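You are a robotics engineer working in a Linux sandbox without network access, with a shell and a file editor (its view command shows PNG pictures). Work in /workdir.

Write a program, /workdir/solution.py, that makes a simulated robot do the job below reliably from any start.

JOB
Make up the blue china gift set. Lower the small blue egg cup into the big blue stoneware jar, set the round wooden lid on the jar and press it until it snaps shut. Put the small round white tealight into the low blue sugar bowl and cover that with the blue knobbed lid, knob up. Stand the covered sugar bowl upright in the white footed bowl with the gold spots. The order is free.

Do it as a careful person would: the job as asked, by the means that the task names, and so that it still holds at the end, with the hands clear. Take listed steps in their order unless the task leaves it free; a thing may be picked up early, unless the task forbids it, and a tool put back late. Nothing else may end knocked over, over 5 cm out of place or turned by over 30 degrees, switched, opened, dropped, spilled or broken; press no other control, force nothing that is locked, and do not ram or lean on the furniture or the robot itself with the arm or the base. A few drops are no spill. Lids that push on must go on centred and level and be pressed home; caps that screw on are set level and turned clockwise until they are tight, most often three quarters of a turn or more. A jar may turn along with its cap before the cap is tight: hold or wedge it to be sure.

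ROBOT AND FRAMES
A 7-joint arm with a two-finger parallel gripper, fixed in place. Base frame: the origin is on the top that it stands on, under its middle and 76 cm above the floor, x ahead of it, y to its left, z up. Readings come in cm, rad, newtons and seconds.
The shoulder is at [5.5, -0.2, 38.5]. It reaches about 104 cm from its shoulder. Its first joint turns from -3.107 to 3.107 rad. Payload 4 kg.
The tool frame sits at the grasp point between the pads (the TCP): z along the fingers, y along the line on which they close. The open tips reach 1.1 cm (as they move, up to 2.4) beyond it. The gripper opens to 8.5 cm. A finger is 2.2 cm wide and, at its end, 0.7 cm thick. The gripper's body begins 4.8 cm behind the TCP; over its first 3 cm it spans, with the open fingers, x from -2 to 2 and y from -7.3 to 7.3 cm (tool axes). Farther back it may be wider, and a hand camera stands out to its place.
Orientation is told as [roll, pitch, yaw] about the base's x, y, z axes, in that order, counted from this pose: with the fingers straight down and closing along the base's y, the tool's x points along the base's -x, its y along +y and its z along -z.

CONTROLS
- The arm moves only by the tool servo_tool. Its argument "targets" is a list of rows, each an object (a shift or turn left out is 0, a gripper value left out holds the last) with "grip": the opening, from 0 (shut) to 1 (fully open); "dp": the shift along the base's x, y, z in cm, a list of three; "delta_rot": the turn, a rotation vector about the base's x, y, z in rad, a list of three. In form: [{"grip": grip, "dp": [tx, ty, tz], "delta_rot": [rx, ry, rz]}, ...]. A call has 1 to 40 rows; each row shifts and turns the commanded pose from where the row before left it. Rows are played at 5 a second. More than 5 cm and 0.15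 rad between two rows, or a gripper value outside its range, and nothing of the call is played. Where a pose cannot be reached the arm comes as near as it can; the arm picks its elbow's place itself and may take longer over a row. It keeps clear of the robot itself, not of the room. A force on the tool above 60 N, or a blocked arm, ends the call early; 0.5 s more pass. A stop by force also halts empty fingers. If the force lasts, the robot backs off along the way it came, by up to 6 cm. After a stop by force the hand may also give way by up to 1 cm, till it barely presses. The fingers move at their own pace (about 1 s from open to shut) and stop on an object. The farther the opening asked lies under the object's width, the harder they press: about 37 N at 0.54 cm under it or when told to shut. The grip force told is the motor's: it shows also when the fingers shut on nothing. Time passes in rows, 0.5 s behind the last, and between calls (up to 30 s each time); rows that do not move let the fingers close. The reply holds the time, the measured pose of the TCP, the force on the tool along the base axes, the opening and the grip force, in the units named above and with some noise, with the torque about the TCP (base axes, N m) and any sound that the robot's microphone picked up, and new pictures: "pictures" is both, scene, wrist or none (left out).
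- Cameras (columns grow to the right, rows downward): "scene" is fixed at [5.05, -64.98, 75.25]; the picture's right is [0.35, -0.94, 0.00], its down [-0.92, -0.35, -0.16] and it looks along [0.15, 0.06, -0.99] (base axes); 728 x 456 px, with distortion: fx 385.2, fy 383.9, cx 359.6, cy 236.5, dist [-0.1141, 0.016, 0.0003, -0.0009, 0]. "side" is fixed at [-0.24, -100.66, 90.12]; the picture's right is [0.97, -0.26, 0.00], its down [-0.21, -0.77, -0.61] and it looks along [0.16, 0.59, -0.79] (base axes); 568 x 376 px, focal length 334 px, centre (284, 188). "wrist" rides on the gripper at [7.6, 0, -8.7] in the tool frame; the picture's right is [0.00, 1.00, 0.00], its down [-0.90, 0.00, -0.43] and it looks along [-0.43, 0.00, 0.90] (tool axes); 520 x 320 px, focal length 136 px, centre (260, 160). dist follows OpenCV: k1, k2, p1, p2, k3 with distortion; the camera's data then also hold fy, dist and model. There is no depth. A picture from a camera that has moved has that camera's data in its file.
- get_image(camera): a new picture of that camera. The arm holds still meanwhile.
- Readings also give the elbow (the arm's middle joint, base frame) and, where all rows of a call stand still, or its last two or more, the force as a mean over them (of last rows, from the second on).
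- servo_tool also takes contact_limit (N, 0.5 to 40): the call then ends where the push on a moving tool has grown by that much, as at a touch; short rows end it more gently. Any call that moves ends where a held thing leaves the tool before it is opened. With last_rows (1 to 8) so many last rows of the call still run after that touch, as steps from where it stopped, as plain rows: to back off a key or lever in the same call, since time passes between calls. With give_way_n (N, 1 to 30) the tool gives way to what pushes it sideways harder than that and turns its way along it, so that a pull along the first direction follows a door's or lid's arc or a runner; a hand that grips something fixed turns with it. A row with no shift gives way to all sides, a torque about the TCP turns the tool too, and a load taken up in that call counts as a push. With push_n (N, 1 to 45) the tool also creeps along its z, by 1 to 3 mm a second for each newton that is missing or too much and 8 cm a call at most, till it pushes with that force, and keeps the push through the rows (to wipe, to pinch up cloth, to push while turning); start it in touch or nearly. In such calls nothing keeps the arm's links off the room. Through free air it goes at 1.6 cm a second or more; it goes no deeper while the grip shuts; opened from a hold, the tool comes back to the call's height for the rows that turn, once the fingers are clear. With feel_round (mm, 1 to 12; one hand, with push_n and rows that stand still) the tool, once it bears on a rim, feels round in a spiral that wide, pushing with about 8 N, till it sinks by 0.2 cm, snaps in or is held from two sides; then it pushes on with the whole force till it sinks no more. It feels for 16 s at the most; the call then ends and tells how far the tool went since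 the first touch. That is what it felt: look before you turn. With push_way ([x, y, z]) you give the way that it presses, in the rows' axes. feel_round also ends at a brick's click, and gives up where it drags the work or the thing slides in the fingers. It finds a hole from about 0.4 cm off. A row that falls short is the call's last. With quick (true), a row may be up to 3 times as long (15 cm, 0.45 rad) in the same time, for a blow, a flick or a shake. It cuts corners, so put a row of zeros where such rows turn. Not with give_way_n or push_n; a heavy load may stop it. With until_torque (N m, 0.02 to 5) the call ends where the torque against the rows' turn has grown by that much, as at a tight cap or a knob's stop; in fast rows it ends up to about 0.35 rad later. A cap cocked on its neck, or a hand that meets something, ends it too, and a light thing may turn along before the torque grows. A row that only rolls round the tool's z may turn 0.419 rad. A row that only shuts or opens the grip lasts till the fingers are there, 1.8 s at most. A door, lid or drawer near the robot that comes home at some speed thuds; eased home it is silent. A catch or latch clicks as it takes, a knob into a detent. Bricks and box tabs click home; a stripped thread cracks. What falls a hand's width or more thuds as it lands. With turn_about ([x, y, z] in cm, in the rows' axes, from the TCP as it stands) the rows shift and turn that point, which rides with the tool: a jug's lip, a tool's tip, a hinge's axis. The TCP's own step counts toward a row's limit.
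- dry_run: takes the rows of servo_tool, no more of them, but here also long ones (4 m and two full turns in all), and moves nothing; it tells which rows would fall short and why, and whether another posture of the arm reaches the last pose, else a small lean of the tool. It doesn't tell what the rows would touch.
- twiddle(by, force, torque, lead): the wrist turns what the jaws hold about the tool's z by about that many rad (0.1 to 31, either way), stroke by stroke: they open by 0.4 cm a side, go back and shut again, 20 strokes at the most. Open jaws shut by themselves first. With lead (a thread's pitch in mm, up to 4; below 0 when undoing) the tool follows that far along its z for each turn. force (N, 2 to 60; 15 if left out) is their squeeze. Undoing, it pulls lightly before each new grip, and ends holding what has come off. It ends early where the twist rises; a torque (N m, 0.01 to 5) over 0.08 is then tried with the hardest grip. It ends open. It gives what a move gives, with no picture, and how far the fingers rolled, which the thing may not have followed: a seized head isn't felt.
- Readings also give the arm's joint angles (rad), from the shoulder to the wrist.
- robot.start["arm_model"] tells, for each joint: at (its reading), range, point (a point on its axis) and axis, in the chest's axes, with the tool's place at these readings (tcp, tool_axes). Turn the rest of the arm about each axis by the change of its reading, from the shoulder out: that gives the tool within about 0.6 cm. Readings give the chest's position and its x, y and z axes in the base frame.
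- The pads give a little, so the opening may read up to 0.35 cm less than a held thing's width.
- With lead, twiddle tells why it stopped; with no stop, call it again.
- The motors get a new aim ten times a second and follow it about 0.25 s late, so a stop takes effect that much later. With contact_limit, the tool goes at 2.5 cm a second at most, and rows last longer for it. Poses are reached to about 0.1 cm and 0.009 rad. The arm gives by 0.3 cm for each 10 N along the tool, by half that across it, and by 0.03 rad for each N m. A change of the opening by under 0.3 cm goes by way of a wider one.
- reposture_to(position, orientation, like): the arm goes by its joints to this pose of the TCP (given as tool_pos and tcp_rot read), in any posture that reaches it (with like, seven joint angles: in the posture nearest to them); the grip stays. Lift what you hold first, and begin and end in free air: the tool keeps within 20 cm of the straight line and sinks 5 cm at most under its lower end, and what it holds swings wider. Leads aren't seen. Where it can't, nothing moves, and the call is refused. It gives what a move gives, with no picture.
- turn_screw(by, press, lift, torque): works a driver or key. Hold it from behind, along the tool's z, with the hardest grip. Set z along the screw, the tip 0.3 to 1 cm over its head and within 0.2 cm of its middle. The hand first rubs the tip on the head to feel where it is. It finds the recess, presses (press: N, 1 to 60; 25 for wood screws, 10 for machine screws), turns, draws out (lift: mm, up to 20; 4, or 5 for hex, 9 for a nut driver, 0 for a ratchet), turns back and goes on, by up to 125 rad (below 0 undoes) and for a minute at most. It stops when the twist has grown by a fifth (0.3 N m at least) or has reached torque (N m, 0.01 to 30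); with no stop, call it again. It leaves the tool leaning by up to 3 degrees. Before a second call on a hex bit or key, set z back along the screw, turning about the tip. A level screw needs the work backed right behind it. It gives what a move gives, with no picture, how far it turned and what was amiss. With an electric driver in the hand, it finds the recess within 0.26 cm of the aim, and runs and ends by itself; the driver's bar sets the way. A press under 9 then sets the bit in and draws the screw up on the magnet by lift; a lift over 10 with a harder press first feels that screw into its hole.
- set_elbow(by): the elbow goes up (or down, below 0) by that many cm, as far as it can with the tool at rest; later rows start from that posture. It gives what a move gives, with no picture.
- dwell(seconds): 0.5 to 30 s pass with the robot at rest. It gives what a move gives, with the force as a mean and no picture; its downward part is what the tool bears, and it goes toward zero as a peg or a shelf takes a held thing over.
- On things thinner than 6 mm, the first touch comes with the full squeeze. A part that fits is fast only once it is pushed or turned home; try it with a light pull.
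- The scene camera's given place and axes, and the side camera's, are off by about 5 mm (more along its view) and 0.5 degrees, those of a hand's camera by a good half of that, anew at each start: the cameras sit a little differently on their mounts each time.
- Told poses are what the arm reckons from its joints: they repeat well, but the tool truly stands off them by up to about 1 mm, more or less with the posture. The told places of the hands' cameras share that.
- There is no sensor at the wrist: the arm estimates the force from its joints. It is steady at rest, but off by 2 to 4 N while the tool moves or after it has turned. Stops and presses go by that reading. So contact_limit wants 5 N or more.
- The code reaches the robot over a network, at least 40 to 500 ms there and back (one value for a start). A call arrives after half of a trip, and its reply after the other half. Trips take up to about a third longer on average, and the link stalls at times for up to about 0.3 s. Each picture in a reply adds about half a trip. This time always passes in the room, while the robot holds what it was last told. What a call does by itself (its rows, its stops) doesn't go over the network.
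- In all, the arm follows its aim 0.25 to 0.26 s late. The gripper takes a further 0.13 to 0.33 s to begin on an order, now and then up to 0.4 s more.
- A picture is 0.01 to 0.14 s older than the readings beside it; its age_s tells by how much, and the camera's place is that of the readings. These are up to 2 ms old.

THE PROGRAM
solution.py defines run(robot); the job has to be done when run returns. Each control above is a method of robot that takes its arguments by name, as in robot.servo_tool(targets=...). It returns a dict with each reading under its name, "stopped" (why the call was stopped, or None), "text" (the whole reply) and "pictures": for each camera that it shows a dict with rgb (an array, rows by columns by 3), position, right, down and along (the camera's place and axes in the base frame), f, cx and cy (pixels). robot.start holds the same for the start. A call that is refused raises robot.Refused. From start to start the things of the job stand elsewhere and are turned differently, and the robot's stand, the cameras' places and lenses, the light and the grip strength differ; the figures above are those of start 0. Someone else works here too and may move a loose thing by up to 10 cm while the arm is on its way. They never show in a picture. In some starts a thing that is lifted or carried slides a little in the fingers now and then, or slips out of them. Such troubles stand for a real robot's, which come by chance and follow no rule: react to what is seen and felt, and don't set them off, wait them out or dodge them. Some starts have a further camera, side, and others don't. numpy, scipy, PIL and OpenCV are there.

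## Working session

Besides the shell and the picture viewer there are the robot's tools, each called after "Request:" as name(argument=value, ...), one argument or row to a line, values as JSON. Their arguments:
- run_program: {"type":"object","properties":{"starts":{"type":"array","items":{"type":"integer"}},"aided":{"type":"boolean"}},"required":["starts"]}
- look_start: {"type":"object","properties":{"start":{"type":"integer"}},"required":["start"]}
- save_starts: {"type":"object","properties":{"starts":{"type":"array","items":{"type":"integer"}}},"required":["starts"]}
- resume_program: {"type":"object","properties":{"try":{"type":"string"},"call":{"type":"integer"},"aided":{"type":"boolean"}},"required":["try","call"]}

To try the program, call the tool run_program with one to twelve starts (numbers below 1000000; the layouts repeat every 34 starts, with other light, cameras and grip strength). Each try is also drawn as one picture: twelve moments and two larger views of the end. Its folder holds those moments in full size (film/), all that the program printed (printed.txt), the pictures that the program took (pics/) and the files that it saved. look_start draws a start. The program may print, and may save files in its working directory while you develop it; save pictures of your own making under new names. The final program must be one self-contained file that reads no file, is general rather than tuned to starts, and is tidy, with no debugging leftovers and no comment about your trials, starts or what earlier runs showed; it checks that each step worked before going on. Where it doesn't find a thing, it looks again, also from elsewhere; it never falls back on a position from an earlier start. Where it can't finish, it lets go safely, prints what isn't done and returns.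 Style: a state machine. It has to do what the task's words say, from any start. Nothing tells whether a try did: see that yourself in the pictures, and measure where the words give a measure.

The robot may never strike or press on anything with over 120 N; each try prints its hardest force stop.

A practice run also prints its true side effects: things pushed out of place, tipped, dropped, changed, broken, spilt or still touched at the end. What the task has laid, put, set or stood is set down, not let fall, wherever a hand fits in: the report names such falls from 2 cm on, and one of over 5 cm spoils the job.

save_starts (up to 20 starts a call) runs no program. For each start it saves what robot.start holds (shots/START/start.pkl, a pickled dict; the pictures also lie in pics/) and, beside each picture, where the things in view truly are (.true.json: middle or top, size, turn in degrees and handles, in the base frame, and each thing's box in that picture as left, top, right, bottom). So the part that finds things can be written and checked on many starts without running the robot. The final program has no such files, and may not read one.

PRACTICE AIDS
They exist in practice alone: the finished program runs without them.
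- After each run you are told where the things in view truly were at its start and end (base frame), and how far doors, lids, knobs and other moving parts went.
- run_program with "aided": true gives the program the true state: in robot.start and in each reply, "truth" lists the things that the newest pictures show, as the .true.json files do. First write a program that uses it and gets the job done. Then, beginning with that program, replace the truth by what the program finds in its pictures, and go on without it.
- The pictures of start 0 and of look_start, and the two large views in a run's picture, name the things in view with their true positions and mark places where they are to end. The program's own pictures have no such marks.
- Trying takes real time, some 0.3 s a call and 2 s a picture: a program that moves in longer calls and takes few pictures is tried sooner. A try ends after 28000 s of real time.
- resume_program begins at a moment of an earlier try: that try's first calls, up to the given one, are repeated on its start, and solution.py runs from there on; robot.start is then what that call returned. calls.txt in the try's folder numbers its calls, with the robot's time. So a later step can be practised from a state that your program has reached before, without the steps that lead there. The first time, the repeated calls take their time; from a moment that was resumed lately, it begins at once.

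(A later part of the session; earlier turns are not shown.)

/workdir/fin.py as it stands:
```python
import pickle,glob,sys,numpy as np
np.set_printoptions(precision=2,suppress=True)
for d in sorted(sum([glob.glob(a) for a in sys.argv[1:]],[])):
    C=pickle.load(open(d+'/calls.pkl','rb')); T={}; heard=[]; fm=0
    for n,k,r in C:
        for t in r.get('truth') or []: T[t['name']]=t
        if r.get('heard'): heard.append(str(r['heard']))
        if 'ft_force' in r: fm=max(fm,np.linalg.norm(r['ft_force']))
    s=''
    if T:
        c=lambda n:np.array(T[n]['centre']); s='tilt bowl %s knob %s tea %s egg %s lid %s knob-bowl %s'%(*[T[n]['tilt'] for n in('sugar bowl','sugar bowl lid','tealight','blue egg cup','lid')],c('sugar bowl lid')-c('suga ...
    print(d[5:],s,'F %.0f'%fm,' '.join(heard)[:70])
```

View /workdir/v/a.png

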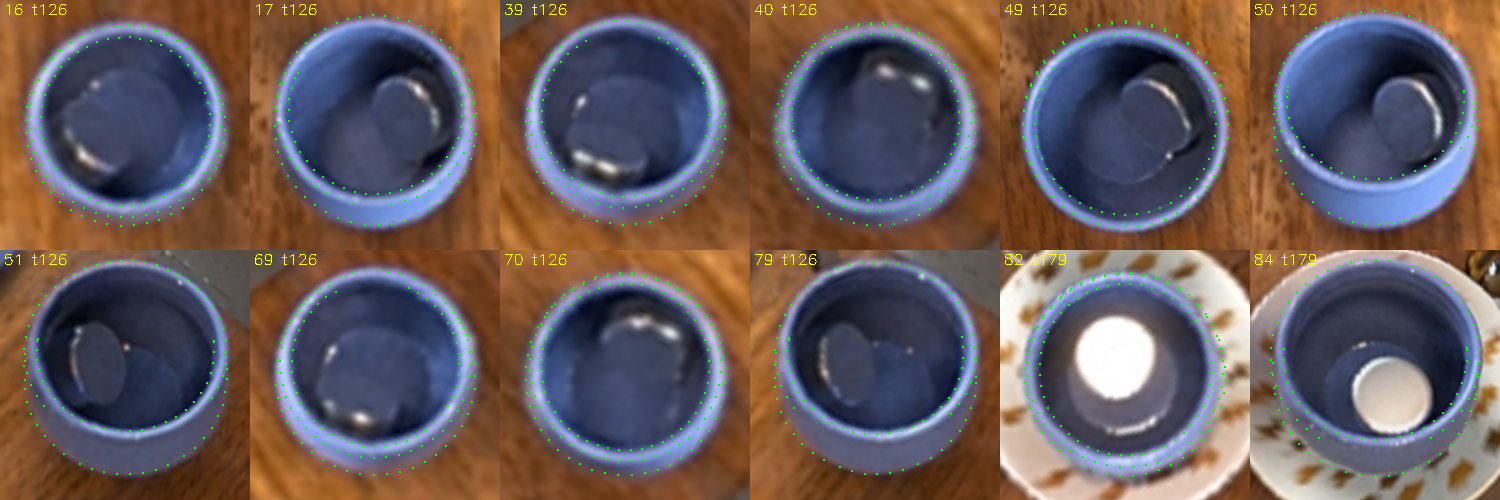

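```bash
cd /workdir && ls && wc -l src/*.py && cat mk.sh && cat src/g_job.py
```

```text
bak
cam.py
data.py
dev
e_tmp.py
ed.py
fin.py
hic.sh
lg.sh
lib.py
lib2.py
mk.sh
mont.py
mshow.py
p.py
pics
runs
shots
show.py
sm.py
solution.py
src
start0
t1.py
t10.py
t11.py
t12.py
t13.py
t14.py
t15.py
t2.py
t3.py
t4.py
t5.py
t6.py
t7.py
t8.py
t9.py
tl.py
v
   85 src/a_head.py
  122 src/b_shapes.py
  195 src/c_view.py
  101 src/d_fit.py
  265 src/e_room.py
  180 src/f_arm.py
  782 src/g_job.py
 1730 total
#!/bin/sh
# mk.sh [debug]: builds solution.py from src/
cd /workdir; cat src/[a-g]_*.py > solution.py; for x in "$@"; do cat dev/$x.py >> solution.py; done; python -c "import solution"

# ---------------------------------------------------------------- the job

SPINS = np.array([turn(UP * angle) for angle in np.radians(np.arange(0, 360, 10))])
LEANS = np.radians([0, 5, -5, 9, -9, 14, -14, 20, -20, 28, -28, 36, -36, 45, 54])
RIGHTING_LEANS = np.radians(np.arange(-170, 181, 10))
MOST_LEAN = math.radians(56)
LOWERED = {TEALIGHT: 3.7, EGG_CUP: 7.3}  # how far the fingertips go down into the holder
LID_BEYOND_TIPS = 3.6                    # the middle of the wooden lid when it is pinched
SPREAD = 4.2                             # the opening with which the fingertips bear on that lid
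TRIES = 7                                # for each thing
STEPS = {TEALIGHT: "the tealight is not in the sugar bowl",
         SUGAR_BOWL: "the sugar bowl does not stand upright in the footed bowl",
         KNOB_LID: "the knobbed lid does not sit on the sugar bowl",
         EGG_CUP: "the egg cup is not in the jar",
         WOODEN_LID: "the wooden lid is not pressed shut on the jar"}

Pinch = namedtuple("Pinch", "spot ahead hand joints")  # how the wooden lid is taken at the edge


class State(Enum):
    SURVEY = auto()    # find the things, the clutter and the table's edge
    CHOOSE = auto()    # take up the first step that is not done
    FIND = auto()      # look again for a thing that is not where it was
    GRASP = auto()
    CARRY = auto()
    SET_DOWN = auto()
    STAND = auto()     # stand the held thing on a free spot of the table
    SLIDE = auto()     # the wooden lid is too wide to grasp: slide it over the table's edge,
    PINCH = auto()     # take it there from the side,
    LAY = auto()       # lay it on the jar,
    CENTRE = auto()    # push it to the middle
    PRESS = auto()     # and press it home
    CHECK = auto()
    RECOVER = auto()
    FINISH = auto()
    END = auto()


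def leaning(angle):
    """Axes of a downward tool that leans about the line on which its fingers close."""
    return turn([0, -angle, 0]) @ frame(-UP, toward(0.0))


def side_pose(tip, ahead, hand, pitch, gap):
    """The pose of a tool that points ahead, pitch degrees down, with its lower fingertip at tip."""
    R = turn(np.cross(UP, ahead) * math.radians(pitch))
    return (tip - tip_reach(gap) * R @ ahead + gap / 2 * R @ UP,
            frame(R @ ahead, hand * np.cross(UP, ahead)))


class Job:
    def __init__(self, robot):
        self.robot, self.arm, self.room = robot, Arm(robot), Room()
        self.fixed_cameras = [name for name in robot.start["pictures"] if name != "wrist"]
        self.front = bearing(self.arm.p - self.arm.shoulder)  # the hand starts over the work
        self.mount = np.zeros(6)  # error of the wrist camera's told place
        self.gains = NEUTRAL      # its colour balance
        self.thing = None         # what the present step is about
        self.held = None          # its pose in tool axes while it is in the hand
        self.grip = None
        self.approach = None
        self.way_back = []        # poses that lay the pinched lid on the table again
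        self.slipped = set()      # things that fell from the fingers and were not set down since
        self.pressed_home = False
        self.tries = Counter()
        self.visits = Counter()

    def run(self):
        state = State.SURVEY
        while state is not State.END:
            self.visits[state] += 1
            try:
                if self.visits[state] > 6:
                    raise Mishap("the step makes no headway")
                state = getattr(self, state.name.lower())()
            except (Mishap, self.robot.Refused) as trouble:
                print(f"{state.name.lower()}: {trouble}")
                if state is State.FINISH:
                    state = State.END
                else:
                    state = State.RECOVER if self.visits[State.RECOVER] < 4 else State.FINISH
        undone = [text for thing, text in STEPS.items() if not self.done(thing)]
        undone += [f"the {thing.name} fell into its place and could not be set down anew"
                   for thing in self.slipped if self.done(thing)]
        print("Not done: " + "; ".join(undone) + "." if undone else "The gift set is made up.")

    def done(self, thing):
        room = self.room
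        if thing is WOODEN_LID:
            return self.pressed_home
        if not room.at_seat(thing) or room.seat(thing).axis[2] < 0.8:
            return False
        if thing in self.slipped and thing not in LOWERED and self.tries[thing] < TRIES:
            return False
        aside, above, tilt = room.misfit(thing)
        if thing is SUGAR_BOWL:
            lenient = self.tries[thing] > 2 or self.tries[KNOB_LID] > 0
            return tilt < math.radians(9 if lenient else 5) or room.at_seat(KNOB_LID)
        if thing is KNOB_LID:
            return aside < 0.45 and above < 0.28 and tilt < math.radians(5)
        return True

    # ------------------------------------------------------------ looking

    def view(self, camera, picture):
        if camera != "wrist":
            view = View(picture)
            view.balance(colour_gains([view]))
            return view
        arm = self.arm
        view = View(picture, (arm.p, arm.R), self.gains)
        view.mount(self.mount)
        for hull in hand_hulls(arm.gap):
            view.cover(arm.p + hull @ arm.R.T)
        return view

    def look(self, camera="wrist"):
        self.keep_hold()
        return self.view(camera, self.robot.get_image(camera=camera)["pictures"][camera])

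    def look_from_afar(self):
        return [self.look(camera) for camera in self.fixed_cameras]

    def vantage(self, eye, twists):
        """A downward pose with the camera near eye."""
        arm, options = self.arm, []
        for twist in twists:
            for lean in np.radians(np.arange(0, 50, 5)):
                R = arm.axes(eye, np.array([0, -lean, twist]))
                wanted = eye - R @ CAMERA
                p = arm.within_reach(wanted, R)
                p += unit((p - POST) * FLAT) * max(15 - norm((p - POST) * FLAT), 0)
                turning = abs(twist - arm.attitude(arm.p, arm.R)[2])
                options.append((norm(p - wanted) + 8 * lean + 0.6 * turning, p, R))
        return min(options, key=lambda option: option[0])[1:]

    def look_round(self, point):
        """Three close views of a place: from above it and from two sides."""
        eye = point + 17 * UP
        p, R = self.vantage(eye, np.linspace(-2.4, 2.4, 13))
        self.travel(p, R)
        views = [self.look()]
        twist = self.arm.attitude(p, R)[2]
        for side in (-8, 8):
            self.travel(*self.vantage(eye + R @ [3, side, 0] * FLAT, [twist]))
            views.append(self.look())
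        return views

    def sweep(self, points, height):
        """Views from high over the points, with the hand turned to and fro."""
        views = []
        for point, twist in zip(points, cycle((1.9, 0, -1.9, 0))):
            out = (point - self.arm.shoulder) * FLAT
            p = self.arm.shoulder * FLAT + unit(out) * np.clip(norm(out), 35, 63) + height * UP
            self.travel(p, self.arm.axes(p, UP * twist), gap=0 if self.held is None else None)
            views.append(self.look())
        return views

    def wide_sweep(self, radius):
        """Views from an arc round the robot, on the side where the work is."""
        shoulder, room = self.arm.shoulder, self.room
        spread = 0.6 if room.edge is None else 1.8
        arc = shoulder + radius * toward(self.front + np.linspace(-spread, spread, 100))
        arc = arc[room.lookup(room.work, arc)]
        return self.sweep(arc[len(arc) // 12::len(arc) // 6 + 1], 32)

    def locate(self, shape):
        """Looks for a thing where it was, where the fixed cameras suggest, and then all over."""
        room = self.room

        def seen_at(pose):
            middle = shape.middle(pose)
            views = self.look_round(middle + UP * shape.waist)
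            room.follow_up(views, shape, self.thing)
            if not room.search(shape, views, middle, tumbled=shape in SEATS):
                return False
            found = shape.middle(room.poses[shape])
            return norm(found - middle) < 5 or room.search(
                shape, self.look_round(found + UP * shape.waist), found, tumbled=shape in SEATS)

        if shape in room.poses and seen_at(room.poses[shape]):
            return
        for radius in (40, 62):
            views = self.wide_sweep(radius) + self.look_from_afar()
            hints = (room.candidates(shape, views)
                     + room.candidates(shape, views, tumbled=shape.outside == "blue"))
            hints = [hint for hint in hints if not room.taken(shape, hint[1])]
            places = np.array([shape.middle(pose) for _, pose in hints])
            if any(seen_at(hints[i][1]) for i in peaks(places, np.array([s for s, _ in hints]), 2)):
                return
        room.poses.pop(shape, None)
        self.tries[self.thing] += TRIES // 2
        raise Mishap(f"the {shape.name} is not to be seen")

    # ------------------------------------------------------------ moving

    def take_hold(self, pose):
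        arm = self.arm
        self.held = Pose((pose.at - arm.p) @ arm.R, pose.axis @ arm.R)
        self.room.handled.add(self.thing)
        self.keep_hold()

    def keep_hold(self):
        """Notes where the held thing now is, and makes sure that the fingers still have it."""
        arm = self.arm
        if self.held is None:
            return
        at, axis = arm.p + arm.R @ self.held.at, arm.R @ self.held.axis
        if arm.gap < max(0.15, self.grip.width - 1.2) or arm.lost_hold():
            self.held, self.room.unsure = None, set()
            self.slipped.add(self.thing)
            self.room.put(self.thing, Pose(at * FLAT, UP))
            raise Mishap(f"the {self.thing.name} is not in the fingers")
        self.room.put(self.thing, Pose(at, axis))

    def measure_held(self, views):
        if self.thing not in LOWERED and self.room.confirm(self.thing, views):
            self.take_hold(self.room.poses[self.thing])

    def let_go(self, gap):
        self.keep_hold()
        self.held, self.room.unsure = None, set()
        self.slipped.discard(self.thing)
        self.arm.grip(gap)

    def load(self):
        """The held thing and what is in it."""
        return [shape for shape in self.room.poses
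                if self.held is not None and self.thing in self.room.stack(shape)]

    def course(self, p, R, way, gap):
        """Downward poses along the way that end over p and pass above everything.

        An empty hand keeps its height; a held thing stays as low as it can."""
        arm, empty = self.arm, self.held is None
        margin = 2.5 if empty else 1.5
        body, pivot = np.vstack([hand_points(arm.gap), hand_points(gap)]), np.zeros(3)
        if not empty:
            pivot = self.thing.middle(self.held)
            body = np.vstack([body, self.thing.surface(self.held), self.held.at])
        first, last = arm.attitude(arm.p, arm.R), arm.attitude(p, R)
        if abs(first[2]) > 2.5:
            first[2] = arm.joints[6] + wrap(first[2] - arm.joints[6])
        share = np.cumsum(ramp(norm(way - POST), 14, 17) + 0.01)
        share = (share - share[0]) / (share[-1] - share[0])
        heights = self.room.heights(margin, *self.load())
        path, needs = [], []
        for point, part, z in zip(way, share, np.linspace(arm.p[2], p[2], len(way))):
            place = point
            for _ in range(3):
                axes = arm.axes(place, first + part * (last - first))
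                place = point - axes @ pivot * FLAT + z * UP
            place = arm.within_reach(place, axes)
            points = place * FLAT + body @ axes.T
            need = (self.room.lookup(heights, points) - points[:, 2]).max() + margin
            needs.append(max(need, z) if empty else need)
            path.append((place * FLAT, axes))
        needs[-1] = max(needs[-1], p[2])
        gone = np.append(0, np.cumsum(norm(np.diff(way, axis=0))))
        levels = (needs - 1.5 * np.maximum(np.abs(gone - gone[:, None]) - 1.5, 0)).max(1)
        return [(arm.within_reach(place + z * UP, axes), axes) for (place, axes), z in zip(path, levels)]

    def fly(self, path, gap=None):
        arrived = self.arm.follow(path, 3.5 if self.held is None else 2, gap)
        self.keep_hold()
        p, R = path[-1]
        if not arrived:
            raise Mishap("the arm was stopped on its way")
        if norm(self.arm.p - p) > 1.5 or norm(rotvec(self.arm.R @ R.T)) > 0.1:
            raise Mishap("the arm did not get where it was sent")

    def travel(self, p, R, gap=None):
        """Goes to a downward pose, or to as near above it as is safe."""
        arm = self.arm
        if self.held is None:
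            way = arm.arc(p)
        else:
            pivot = self.thing.middle(self.held)
            way = np.linspace(arm.p + arm.R @ pivot, p + R @ pivot, int(norm(p - arm.p)) + 10) * FLAT
        self.fly(self.course(p, R, way, arm.gap if gap is None else gap), gap)

    def low_course(self, p, R):
        """A course for the held thing that goes round what is tall."""
        arm, pivot = self.arm, self.thing.middle(self.held)
        start, goal = arm.p + arm.R @ pivot, p + R @ pivot
        out = norm((self.room.ground - arm.shoulder) * FLAT)
        most = max(70, *norm((np.array([start, goal]) - arm.shoulder) * FLAT) + 1)
        way = self.room.route(start, goal, max(self.thing.radius + 2, 5),
                              (out > NEAREST) & (out < most), *self.load())
        return self.course(p, R, way, arm.gap)

    def rate(self, p, R, gap, *without):
        """The cost of working at each of many poses, and the hand's roll there."""
        reached, roll = self.arm.posture(p, R)
        reached &= self.arm.posture(p + 3 * UP, R)[0] & self.arm.posture(p + 6 * UP, R)[0]
        points = p[:, None] + np.einsum("nij,kj->nki", R, hand_points(gap))
        lean = np.arccos(np.clip(-R[:, 2, 2], -1, 1))
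        cost = (self.room.crowding(points, *without) + 2 * lean + 4 * lean ** 2
                + 10 * R[:, 2, 1] ** 2 + 0.03 * roll ** 2
                + 4 * ramp(norm(self.arm.wrist(p + 9 * UP, R)), FARTHEST - 2, FARTHEST + 1))
        return np.where(reached & (points[..., 2].min(1) > 0.1), cost, np.inf), roll

    def placings(self, held, grip):
< truncated lines 358-517 >
...hold(room.poses[thing])
        room.unsure = unseen
        self.fly([(arm.p + UP, R), (arm.p + room.way_out(thing) + 1.8 * UP, R)])
        return State.STAND if fallen else State.CARRY

    def hover(self, p, R):
        """From a pose that puts the thing down, back to where it hangs clear over its holder."""
        holder = SEATS[self.thing][0]
        back = -R[:, 2] if self.thing in LOWERED else UP
        rise = holder.column(self.room.poses[holder])[2] + 2 - (p + R @ self.held.at)[2]
        return p + back * rise / back[2], back

    def carry(self):
        room, holder = self.room, SEATS[self.thing][0]
        aim = room.seat(self.thing).at
        p, R = self.best(*self.placings(self.held, self.grip))
        over, _ = self.hover(p, R)
        if norm((over - self.arm.p) * FLAT) < 7:
            self.travel(over, R)
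        else:
            self.fly(self.low_course(over, R))
        views = [self.look()]
        self.measure_held(views)
        base = room.stack(holder)[0]
        if not (room.confirm(base, views) or room.search(base, views, aim)):
            self.locate(base)
        elif holder is not base and room.in_view(holder, views) > 0.8 and room.missing(holder, views):
            self.locate(holder)
        if norm(room.seat(self.thing).at - aim) > 1:
            return State.CARRY
        if norm((over - self.arm.p) * FLAT) > 2:
            self.travel(over, R)
        return State.SET_DOWN

    def set_down(self):
        arm, thing = self.arm, self.thing
        places, axes, _, _ = self.placings(self.held, self.grip)
        k = np.einsum("nij,ij->n", axes, arm.R).argmax()
        p, R = places[k], axes[k]
        over, back = self.hover(p, R)
        short = arm.creep(p + 1.2 * back, R, via=[over]) or 0
        self.keep_hold()
        if short > 0.8:
            raise Mishap(f"the {thing.name} met something on the way down")
        if thing is TEALIGHT:
            arm.creep(p, R, 0.2, slack=0.5)
            self.drop_tealight(back)
        elif thing is KNOB_LID:  # let go with its plug in the mouth: a push would tip the bowl
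            arm.creep(p + 0.3 * back, R, 0.2, slack=0.3, limit=5)
            self.let_go(self.grip.loose)
        else:
            if arm.creep(p - 0.9 * back, R, 0.15, slack=1.2, limit=5) is None:
                self.keep_hold()
                raise Mishap(f"nothing bore the {thing.name} where it should")
            self.let_go(self.grip.loose)
        arm.move(over, R, step=0.7)
        return State.CHECK

    def drop_tealight(self, back):
        """The bowl's neck leaves the fingers little play: tries higher up if they can't let go."""
        arm = self.arm
        self.let_go(self.grip.loose)
        for rise in (2.0, 0.8):
            arm.grip(self.grip.width - 1)
            if arm.gap < self.grip.width - 0.6:
                break
            arm.move(arm.p + rise * back, step=0.5)
            arm.grip(self.grip.loose)
        self.room.put(TEALIGHT, self.room.seat(TEALIGHT))

    def stand(self):
        self.put_aside()
        self.locate(self.thing)
        return State.GRASP

    def put_aside(self):
        arm, room, thing = self.arm, self.room, self.thing
        spot = room.free_spot(thing.middle(room.poses[thing]), thing.bound + 3, *self.load())
        p, R = self.best(*self.standings(self.held, self.grip, spot))
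        self.travel(p + 2 * UP, R)
        arm.creep(p - UP, R, 0.3, slack=1.5)
        self.let_go(self.grip.loose)
        arm.move(arm.p + 5 * UP, step=0.7)

    def plan_pinch(self):
        """Where on the table's edge, and from which side, the arm can best take the wooden lid."""
        arm, room = self.arm, self.room
        lid = room.poses[WOODEN_LID].at * FLAT
        point, out = room.edge
        hand = math.copysign(1, (lid - arm.shoulder) @ np.cross(out, UP))
        along = hand * np.cross(out, UP)
        heights = room.heights(WOODEN_LID.radius + 0.5, WOODEN_LID)
        least, plan = np.inf, None
        for shift, slant in product(sorted(range(-32, 33, 4), key=abs), np.radians([20, 10, 30, 38])):
            inset = min(2.3, 2.9 * math.cos(slant) - 1.1 * math.sin(slant))
            spot = lid + shift * along + ((point - lid) @ out - inset) * out
            ahead = along * math.sin(slant) - out * math.cos(slant)
            poses = [side_pose(spot - 8 * ahead - UP, ahead, hand, 20, 5),
                     side_pose(spot - 3 * ahead + 2 * UP, ahead, hand, 15, 5)]
            points = np.array([p + hand_points(5) @ R.T for p, R in poses])
            cost = (0.1 * abs(shift) + abs(slant - 0.35) + room.crowding(points, WOODEN_LID).sum()
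                    + 2 * norm(spot - lid) * (room.lookup(heights, np.linspace(lid, spot, 20)) > 1).mean())
            if cost >= least:
                continue
            joints = np.array([bearing(arm.wrist(*poses[0])), 1.2, 0, 1.2, 1.2 * hand, 1.5, -1.4 * hand])
            for pose in poses:
                joints, margin = arm.chain.solve(*pose, joints)
                cost += 20 * max(0.08 - margin, 0) if margin >= 0 else np.inf
            if cost < least:
                least, plan = cost, Pinch(spot, ahead, hand, joints)
        if plan is None:
            raise Mishap("no place on the table's edge suits the wooden lid")
        return plan

    def look_at_lid(self):
        room = self.room
        at = room.poses[WOODEN_LID].at
        self.travel(*self.vantage(at + 20 * UP + 3 * room.edge[1], np.linspace(-2.4, 2.4, 13)), gap=4.2)
        views = [self.look()]
        room.follow_up(views)
        if not room.confirm(WOODEN_LID, views):
            self.locate(WOODEN_LID)
        room.fit_edge(at, views, 20)

    def touch_lid(self, tips, line):
        """Puts the fingertips on the wooden lid, one to each side of a line through tips."""
        p, R = self.upright_hand(tips, line, SPREAD, WOODEN_LID, *self.room.stack(WOODEN_LID))
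        self.travel(p + 3 * UP, R, gap=SPREAD)
        if self.room.missing(WOODEN_LID, [self.look()]):
            raise Mishap("the wooden lid is not where it was")
        short = self.arm.creep(p - 0.8 * UP, R, 0.2, slack=1.1, limit=5)
        if short is None or short > 1.5:
            raise Mishap("the fingertips did not come down on the wooden lid")

    def slide(self):
        arm, room = self.arm, self.room
        self.look_at_lid()
        lid = room.poses[WOODEN_LID]
        if lid.axis[2] < 0.8:
            raise Mishap("the wooden lid does not lie the right way up")
        self.approach = self.plan_pinch()
        way = (self.approach.spot - lid.at) * FLAT
        if norm(way) < 0.45:
            return State.PINCH
        self.touch_lid(WOODEN_LID.top(lid) - room.edge[1], way)
        arm.move(arm.p - 0.2 * UP)
        arm.move(arm.p + way + 0.3 * unit(way), step=0.7)
        arm.move(arm.p + 3 * UP, step=0.7)
        room.put(WOODEN_LID, Pose(self.approach.spot * FLAT, UP))
        return State.SLIDE

    def pinch(self):
        arm, room = self.arm, self.room
        _, ahead, hand, joints = self.approach
        lid = room.poses[WOODEN_LID].at
        point, out = room.edge
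        room_left = (point - lid) @ out + 1.1 * norm(np.cross(ahead, out)) + 0.3
        depth = min(1.8, (5.1 - room_left / -(ahead @ out)) / 0.94)

        def under(raised, pitch, gap=5.0):
            """The lower finger under the lid, whose near side it has raised by so many degrees."""
            tilt, down = math.radians(raised), math.radians(pitch)
            tip = (lid + ahead * (5.1 - 10.2 * math.cos(tilt) + depth * math.cos(down))
                   + UP * (10.2 * math.sin(tilt) - depth * math.sin(down)))
            return side_pose(tip, ahead, hand, pitch, gap)

        outside, R = side_pose(lid - 8 * ahead - UP, ahead, hand, 20, 5)
        arm.move(arm.within_reach(arm.p * FLAT + 26 * UP, arm.R), step=3.5, gap=5)
        arm.reposture(outside + 23 * UP, R, arm.chain.solve(outside + 23 * UP, R, joints)[0])
        arm.move(outside + 7 * UP, R, step=3)
        if room.missing(WOODEN_LID, [self.look()]):
            raise Mishap("the wooden lid is no longer at the table's edge")
        for pose in (outside, R), under(-2, 20):
            if (arm.creep(*pose, limit=8) or 0) > 0.4:
                raise Mishap("the fingers met something on the way under the wooden lid")
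        lifting = [under(0, 20), under(8, 18), under(15, 15)]
        arm.follow(lifting, 0.5)
        arm.move(*under(15, 15, 2.7), step=0.3, gap=0)
        arm.grip(0)
        self.way_back = lifting[::-1] + [under(-2, 20), (outside, R)]
        self.grip = Grip(0, 0, depth, 2.7, 5, 3.7)
        axis = arm.R[:, 1] * np.sign(arm.R[2, 1])
        middle = arm.p + (tip_reach(2.7) + LID_BEYOND_TIPS) * arm.R[:, 2]
        self.take_hold(Pose(middle - WOODEN_LID.waist * axis, axis))
        arm.move(*side_pose(lid - 2 * ahead + 8 * UP, ahead, hand, 13, 2.7), step=1)
        self.keep_hold()
        return State.LAY

    def plan_lay(self):
        """The direction from which the pinched lid is brought over the jar."""
        arm, hand = self.arm, self.approach.hand
        rim = JAR.top(self.room.poses[JAR])
        options = []
        for swing in np.radians(np.arange(-30, 61, 10)):
            ahead = turn(UP * hand * swing) @ self.approach.ahead
            poses = [side_pose(rim - 15 * ahead + 2 * UP, ahead, hand, 0, 2.7),
                     side_pose(rim - 9 * ahead, ahead, hand, 0, 3.7),
                     side_pose(rim - 6 * ahead, ahead, hand, 0, 3.7)]
            points = np.array([p + hand_points(3.7) @ R.T for p, R in poses])
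            cost, joints = 0.3 * abs(swing) + self.room.crowding(points, WOODEN_LID, JAR).sum(), arm.joints
            for pose in poses:
                joints, margin = arm.chain.solve(*pose, joints)
                cost += 10 * max(0.15 - margin, 0) if margin >= 0 else np.inf
            options.append((cost, ahead))
        cost, ahead = min(options, key=lambda option: option[0])
        if not np.isfinite(cost):
            raise Mishap("the jar is out of reach from the side")
        return ahead

    def lay(self):
        arm, room = self.arm, self.room
        ahead, aim = self.plan_lay(), room.poses[JAR].at

        def before_jar(distance, height):
            tip = JAR.top(room.poses[JAR]) - distance * ahead + height * UP
            return side_pose(tip, ahead, self.approach.hand, 0, 2.7)

        p, R = before_jar(15, 2)
        self.fly([(arm.p * FLAT + (p[2] + 1) * UP, arm.R), (p, R)])
        views = [self.look()]
        if room.missing(JAR, views) and not room.search(JAR, views, aim):
            raise Mishap("the jar is not where it was")
        if norm(room.poses[JAR].at - aim) > 1:
            return State.LAY
        self.fly([before_jar(6, 1.5)])
        views = [self.look()]
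        if room.missing(JAR, views) and room.search(JAR, views, aim) and norm(room.poses[JAR].at - aim) > 1:
            return State.LAY
        short = arm.creep(*before_jar(6, -0.7), 0.2, slack=1.0, limit=5)
        self.keep_hold()
        if short is None or short > 1.6:
            raise Mishap("the jar's rim did not bear the wooden lid")
        self.let_go(self.grip.loose)
        arm.move(arm.p - 3.5 * ahead, step=0.7)
        self.point_down()
        return State.CENTRE

    def centre(self):
        arm, room = self.arm, self.room
        views = self.look_round(room.seat(WOODEN_LID).at + 4 * UP)
        if not (room.confirm(WOODEN_LID, views) or room.search(WOODEN_LID, views, room.poses[JAR].at)):
            raise Mishap("the wooden lid is not on the jar")
        if not room.at_seat(WOODEN_LID):
            return State.SLIDE
        lid = room.poses[WOODEN_LID]
        way = (room.poses[JAR].at - WOODEN_LID.middle(lid)) * FLAT
        if between(lid.axis, UP) > math.radians(8.5):  # its low side has dipped under the rim
            way = unit(lid.axis * FLAT) * max(norm(way), 0.5)
        if norm(way) < 0.35:
            return State.PRESS
        # Borne down on its trailing side, the lid stays level till it is over the mouth.
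        self.touch_lid(WOODEN_LID.top(lid) - 2.5 * align(UP, lid.axis) @ unit(way), way)
        arm.follow([(arm.p + 1.2 * way + 0.4 * unit(way), arm.R)], 0.15, push_n=8)
        arm.move(arm.p + 3 * UP, step=0.7)
        room.put(WOODEN_LID, Pose(room.seat(WOODEN_LID).at + 0.45 * UP, UP))
        return State.CENTRE

    def press(self):
        arm, lid = self.arm, self.room.poses[WOODEN_LID]
        line = lid.axis * FLAT + 0.02 * arm.R[:, 0]
        self.touch_lid(WOODEN_LID.top(lid) - 10 * align(UP, lid.axis) @ (lid.axis * FLAT), line)
        idle = arm.force[2]
        for _ in range(8):
            arm.move(arm.p - 0.35 * UP + (not arm.snapped) * 1.5 * lid.axis * FLAT, step=0.2)
            if arm.force[2] - idle > (15 if arm.snapped else 30):
                break
        arm.move(arm.p + 4 * UP, step=0.7)
        return State.CHECK

    def check(self):
        """Looks over the holder and all that should be in it or on it."""
        room, thing = self.room, self.thing
        holder = SEATS[thing][0]
        views = self.look_round(holder.top(room.poses[holder]) + UP)
        room.follow_up(views, thing)
        shapes = [thing] if thing in COVERS.values() else [holder, thing]
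        if thing is SUGAR_BOWL and room.at_seat(TEALIGHT):
            shapes.append(TEALIGHT)
        for shape in shapes:
            if not (room.confirm(shape, views) or room.search(shape, views, room.poses[shape].at)):
                self.locate(shape)
        if thing is WOODEN_LID:
            _, above, tilt = room.misfit(thing)
            self.pressed_home = (room.at_seat(thing) and above < 0.4 and tilt < math.radians(3.5)
                                 and (self.arm.snapped or self.tries[thing] > 2))
        return State.CHOOSE

    def free_hand(self):
        """Sets down what is held, and gets the hand up and clear."""
        arm = self.arm
        if self.held is not None and self.visits[State.RECOVER] > 2:
            arm.creep(arm.p * FLAT)
            self.let_go(self.grip.loose)
        elif self.held is not None and self.thing is WOODEN_LID:
            (p, R), height = self.way_back[0], (arm.p[2] + 2) * UP
            self.fly([(arm.p * FLAT + height, arm.R), (p * FLAT + height, R), (p, R)])
            arm.creep(p - 1.2 * UP, R)
            self.let_go(self.grip.wide)
            arm.follow(self.way_back[1:], 0.5)
        elif self.held is not None:
            self.put_aside()
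        self.point_down()

    def recover(self):
        self.free_hand()
        if self.thing is None:
            return State.SURVEY if self.visits[State.SURVEY] < 4 else State.FINISH
        if self.visits[State.RECOVER] == 1 and self.thing in self.room.poses:
            self.locate(self.thing)
        return State.CHOOSE

    def finish(self):
        self.free_hand()
        self.arm.grip(FULL_GAP)
        return State.END


def run(robot):
    Job(robot).run()
```

```bash
cd /workdir && python fin.py 'runs/021_*'; cat src/e_room.py
```

```text
021_start0 tilt bowl 4 knob 4 tea 176 egg 86 lid 0 knob-bowl [0.2 0.3 4.4] F 9 thud
021_start1 tilt bowl 0 knob 0 tea 40 egg 86 lid 0 knob-bowl [ 1.3 12.5 -1.5] F 6 thud thud
021_start10 tilt bowl 3 knob 3 tea 3 egg 0 lid 0 knob-bowl [-0.3  0.2  4.4] F 20 snap
021_start14 tilt bowl 1 knob 1 tea 1 egg 0 lid 0 knob-bowl [0.  0.1 4.3] F 22 snap
021_start3 tilt bowl 1 knob 0 tea 179 egg 0 lid 0 knob-bowl [-23.   21.1  -4.5] F 18 thud snap
021_start7 tilt bowl 1 knob 1 tea 1 egg 86 lid 0 knob-bowl [-0.1  0.   4.4] F 22 snap

# ---------------------------------------------------------------- the room

PLATE = np.array([(-9, -13), (12, 21)]), 10.5  # the robot's stand: corners and top of its plate
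POST = np.array([-5.5, 16.5, 0])               # and the foot of its post
TALLEST = 17                                   # height taken for what could not be seen round
MOVED = 10                                     # how far someone may move a thing
# The merits from which a thing counts as seen: where it is expected, anywhere, and beyond doubt.
LIKELY, SURE, CERTAIN = 0.3, 0.4, 0.65


def disc(radius):
    x = np.arange(-int(radius), int(radius) + 1)
    return np.uint8(np.hypot(x[:, None], x) <= radius)


class Room:
    """What the cameras have shown: the things' poses, and a height map of all else."""

    HALF = 115  # the map has cells of 1 cm, this many to each side of the robot

    def __init__(self):
        cells = np.arange(-self.HALF, self.HALF + 1.0)
        self.ground = np.stack(np.meshgrid(cells, cells, [0.0], indexing="ij"), -1)[:, :, 0]
        self.poses = {}
        self.clutter = np.full(self.ground.shape[:2], float(TALLEST))
        self.table = np.ones(self.clutter.shape, bool)
        self.work = norm(self.ground) < 105  # where the things may be
        self.handled = set()  # things that the hand has had, and that may so be in their holders
        self.unsure = set()   # things that were out of sight when the present carry began
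        self.distance = None  # from the clutter, in space
        self.edge = None      # of the table: a point on it and the direction out over it

    def besides(self, *shapes):
        return {shape: pose for shape, pose in self.poses.items() if shape not in shapes}

    def seat(self, shape):
        holder, height = SEATS[shape]
        at, axis = self.poses[holder]
        return Pose(at + height * axis, axis)

    def lookup(self, chart, points):
        cells = np.clip(np.rint(points[..., :2]).astype(int) + self.HALF, 0, 2 * self.HALF)
        return chart[cells[..., 0], cells[..., 1]]

    def chart(self, views):
        """Carves the height map: space is free where bare table is seen through it."""
        bare, seen = np.zeros((2, TALLEST + 3, *self.clutter.shape))
        for view in views:
            table = view.bare_table()
            for z in range(len(bare)):
                pixels = view.project(self.ground + UP * z)
                bare[z] += view.read(table, pixels)
                seen[z] += view.read(view.clear, pixels)
        free = bare >= np.maximum(1, 0.25 * seen)
        free = free[:-2] & free[1:-1] & free[2:]
        free[-1] = True
        heights = free.argmax(0).astype(float)
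        for shape, pose in self.poses.items():
            middle, radius, _ = shape.column(pose)
            heights[norm((self.ground - middle) * FLAT) < radius + 1.2] = 0
        self.find_edge(ndimage.binary_opening(heights == 0, disc(3)), views)
        point, out = self.edge
        self.table = (self.ground - point) @ out < -1
        self.clutter = cv2.dilate(ndimage.grey_opening(heights * self.table, 4), disc(1))
        (x0, y0), (x1, y1) = PLATE[0] + self.HALF
        self.clutter[x0:x1 + 1, y0:y1 + 1] = PLATE[1]
        self.distance = ndimage.distance_transform_edt(
            np.arange(TALLEST + 6) >= self.clutter[..., None])
        along = np.cross(UP, out)
        spread = [pose.at @ along for pose in self.poses.values()]
        self.work &= (self.table & (self.ground @ along > min(spread) - 12)
                      & (self.ground @ along < max(spread) + 12)
                      & (cv2.erode(self.clutter, disc(6)) < 2))

    def heights(self, margin, *without):
        """The height map with the things on it, all widened by the margin."""
        heights = cv2.dilate(self.clutter, disc(margin))
        for shape, pose in self.besides(*without).items():
            middle, radius, top = shape.column(pose)
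            under = norm((self.ground - middle) * FLAT) < radius + margin + MOVED * (shape in self.unsure)
            heights[under] = np.maximum(heights[under], top)
        return heights

    def crowding(self, points, *without):
        """A cost for each set of points that grows as they come near anything."""
        cells = np.moveaxis(points + self.HALF * FLAT, -1, 0)
        near = ramp(ndimage.map_coordinates(self.distance, cells, order=1, mode="nearest"), 3, 0)
        gaps = [shape.clearance(pose, points) for shape, pose in self.besides(*without).items()]
        gaps.append(norm((points - POST) * FLAT) - 2.5)
        return (3 * (near ** 2).max(-1) + 20 * (near ** 2).mean(-1)
                + sum(2 * np.maximum(1.5 - gap.min(-1), 0) ** 2 for gap in gaps))

    def route(self, start, goal, radius, reachable, *without):
        """A way over the table that keeps to low ground, as points about 1 cm apart."""
        inland = cv2.erode(np.uint8(self.table), disc(radius + 1))
        toll = (1 + 0.4 * self.heights(radius, *without) + 3 * (1 - inland)
                + 20 * ~(self.table & reachable)).ravel()
        side = len(self.ground)
        links = sparse.diags([(toll[k:] + toll[:-k]) * length for k, length in
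                              ((1, 1), (side - 1, 1.41), (side, 1), (side + 1, 1.41))],
                             (1, side - 1, side, side + 1), format="csr")
        first, last = self.lookup(np.arange(side ** 2).reshape(side, side), np.array([start, goal]))
        _, onward = dijkstra(links, False, last, return_predecessors=True)
        cells = [first]
        while cells[-1] != last:
            cells.append(onward[cells[-1]])
        way = self.ground.reshape(-1, 3)[cells]
        way = ndimage.gaussian_filter1d(way, 2, axis=0, mode="nearest")
        return np.vstack([start * FLAT, way[1:-1], goal * FLAT])

    def way_out(self, shape):
        """The shift that takes a thing on the table from under the rims of its neighbours."""
        middle, radius, _ = shape.column(self.poses[shape])
        way = np.zeros(3)
        for other, pose in self.besides(shape).items():
            away = (middle - other.middle(pose)) * FLAT
            if pose.at[2] == 0 and norm(away) > 0.7 * other.radius:
                way += unit(away) * max(radius + other.radius + 0.5 - norm(away), 0)
        return way

    def free_spot(self, near, radius, *without):
        """A place on the table, near by and in easy reach, with about that much room."""
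        room = ndimage.distance_transform_edt(self.table & (self.heights(0, *without) < 0.5))
        cost = (norm(self.ground - near * FLAT) + 20 * np.maximum(radius - room, 0)
                + 2 * np.maximum(np.abs(norm(self.ground) - 55) - 18, 0))
        return self.ground.reshape(-1, 3)[cost.argmin()]

    def find_edge(self, bare, views):
        """Takes the longest straight border of the bare table near the things for its edge."""
        places = np.array([pose.at for pose in self.poses.values()]) * FLAT
        centre, most = places.mean(0), -np.inf
        cells = self.ground[bare & (norm(self.ground - centre) < 45)] - centre
        for out in compass(180):
            limits = ((places - centre) @ out).max() + np.arange(0.5, 25)
            inner, at, outer = np.searchsorted(np.sort(cells @ out), [limits - 4, limits, limits + 8])
            clean = at - inner - 2 * (outer - at)
            if clean.max() > most:
                most, self.edge = clean.max(), (centre + out * (limits[clean.argmax()] + 0.5), out)
        self.fit_edge(centre, [view for view in views if view.tool is not None], 30)

    def fit_edge(self, near, views, length):
        point, out = self.edge
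        point = near * FLAT + out * ((point - near) @ out)
        for width in (3, 2, 1, 0.5):
            along = np.cross(UP, out)
            points = point + np.linspace(-length, length, 80)[:, None] * along
            found = [view.edges(points, np.tile(out, (80, 1)), width, self.poses) for view in views]
            points, normals, miss = map(np.concatenate, zip(*found))
            J = (normals @ out)[:, None] * np.vander((points - point) @ along, 2)
            slant, shift = robust_step(J, miss, np.zeros(2), np.array([0.05, 2]))
            point, out = point + shift * out, unit(out - slant * along)
        self.edge = point, out

    def confirm(self, shape, views):
        """Whether the thing is seen about where it was taken to be; if so, refines its pose."""
        score, pose = best_fit(shape, self.poses[shape], views, self.besides(shape))
        seen = score > (LIKELY if norm(pose.at - self.poses[shape].at) < 0.7 else SURE)
        if seen and not self.belied(shape, pose, views):
            self.put(shape, pose)
            return True
        return False

    def in_view(self, shape, views):
        """The largest share of the thing's outline that one of the views should show."""
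        at, axis = self.poses[shape]
        return max(view.match(shape, at[None], axis, 0.35, self.besides(shape))[1][0]
                   * (norm(at - view.eye) < 45) for view in views)

    def candidates(self, shape, views, near=None, tumbled=False):
        """Rough poses at which the views look like the thing, the likeliest first."""
        ground = self.ground[self.work if near is None else norm(self.ground - near * FLAT) < 15]
        axes, levels = [UP], [ground]
        if tumbled:
            axes = [UP * math.cos(tilt) + spoke * math.sin(tilt)
                    for tilt in np.linspace(0, math.pi, 9)
                    for spoke in compass(1 + int(15 * math.sin(tilt)))]
            raised = ground[self.lookup(self.heights(2, shape), ground) > 0]
            levels += [raised + UP * z for z in (1.5, 3)]
        if shape in self.handled and SEATS[shape][0] in self.poses:
            levels.append(self.seat(shape).at + self.ground[norm(self.ground) < 3.5])
        places, found = np.vstack(levels), []
        for axis in axes:
            lowest = min(shape.surface(Pose(np.zeros(3), axis))[:, 2].min(), 0)
            middles = places + UP * (axis[2] * shape.waist - lowest)
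            votes = sum(view.vote(shape, middles) for view in views)
            middles = middles[votes > 0]
            if len(middles):
                scores = coarse_match(shape, middles - axis * shape.waist, axis, views, {})
                found += [(scores[i], Pose(middles[i] - axis * shape.waist, axis))
                          for i in peaks(middles, scores, 2 if tumbled else 5)]
        return sorted(found, key=lambda f: -f[0])[:24]

    def search(self, shape, views, near=None, tumbled=False):
        """Whether the thing is seen, anywhere or near a place; if so, notes its pose."""
        best, found = SURE, None
        for any_way_up in (False, True)[:1 + tumbled]:
            for _, pose in self.candidates(shape, views, near, any_way_up):
                score, pose = best_fit(shape, pose, views, self.besides(shape))
                score *= 1 if pose.at[2] == 0 else 0.88
                if score > best and not self.taken(shape, pose) and not self.belied(shape, pose, views):
                    best, found = score, pose
            if best > CERTAIN:
                break
        if found is not None:
            self.put(shape, found)
        return found is not None

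    def taken(self, shape, pose):
        """Whether another thing of the same colour is known to be there."""
        holder = SEATS[shape][0] if shape in self.handled else None
        return any(norm(shape.middle(pose) - other.middle(place)) < 0.7 * other.bound
                   for other, place in self.besides(shape, holder).items()
                   if other.outside == shape.outside and other.radius >= shape.radius - 1)

    def belied(self, shape, pose, views):
        """Whether the views still show what a lid would cover if it had that pose."""
        return any(norm((place.at - pose.at) * FLAT) < shape.radius - 1
                   and merit(content, place, views, self.besides(shape, content)) > SURE
                   for content, place in self.poses.items() if COVERS.get(content) is shape)

    def missing(self, shape, views):
        """Whether the views should show the thing where it was taken to be, but don't."""
        return (self.in_view(shape, views) > 0.35
                and merit(shape, self.poses[shape], views, self.besides(shape)) < SURE / 3)

    def follow_up(self, views, *without):
        """Notes the new places of things that were moved on the table; gives those not seen."""
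        close, unseen = [view for view in views if view.tool is not None], set()
        for shape, pose in self.besides(*without).items():
            about = pose.at + self.ground[norm(self.ground) < 1.5]
            matches = (coarse_match(shape, about, UP, [view], self.besides(shape)) for view in views)
            if pose.at[2] == 0 and not (any(match.max() > 0.35 for match in matches)
                                        or self.search(shape, close, pose.at)):
                unseen.add(shape)
        return unseen

    def put(self, shape, pose):
        """Notes a thing's new pose; what is in it or on it goes along."""
        for rider in SEATS:
            if SEATS[rider][0] is shape and self.at_seat(rider):
                at, axis = self.poses[rider]
                self.put(rider, Pose(at + pose.at - self.poses[shape].at, axis))
        self.poses[shape] = pose
        self.unsure.discard(shape)

    def at_seat(self, shape):
        """Whether the thing is in or on its holder at all, however askew."""
        holder = SEATS[shape][0]
        if shape not in self.poses or holder not in self.poses:
            return False
        off = shape.middle(self.poses[shape]) - shape.middle(self.seat(shape))
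        return norm(off[:2]) < 0.8 * holder.mouth and abs(off[2]) < 2.5

    def misfit(self, shape):
        """How far a thing is off its seat: sideways, in height, and in tilt."""
        pose, seat = self.poses[shape], self.seat(shape)
        off = pose.at - seat.at
        return norm(np.cross(off, seat.axis)), off @ seat.axis, between(pose.axis, seat.axis)

    def stack(self, shape):
        """The thing and all that it rests in or on, the lowest first."""
        below = self.stack(SEATS[shape][0]) if shape in SEATS and self.at_seat(shape) else []
        return below + [shape]
```

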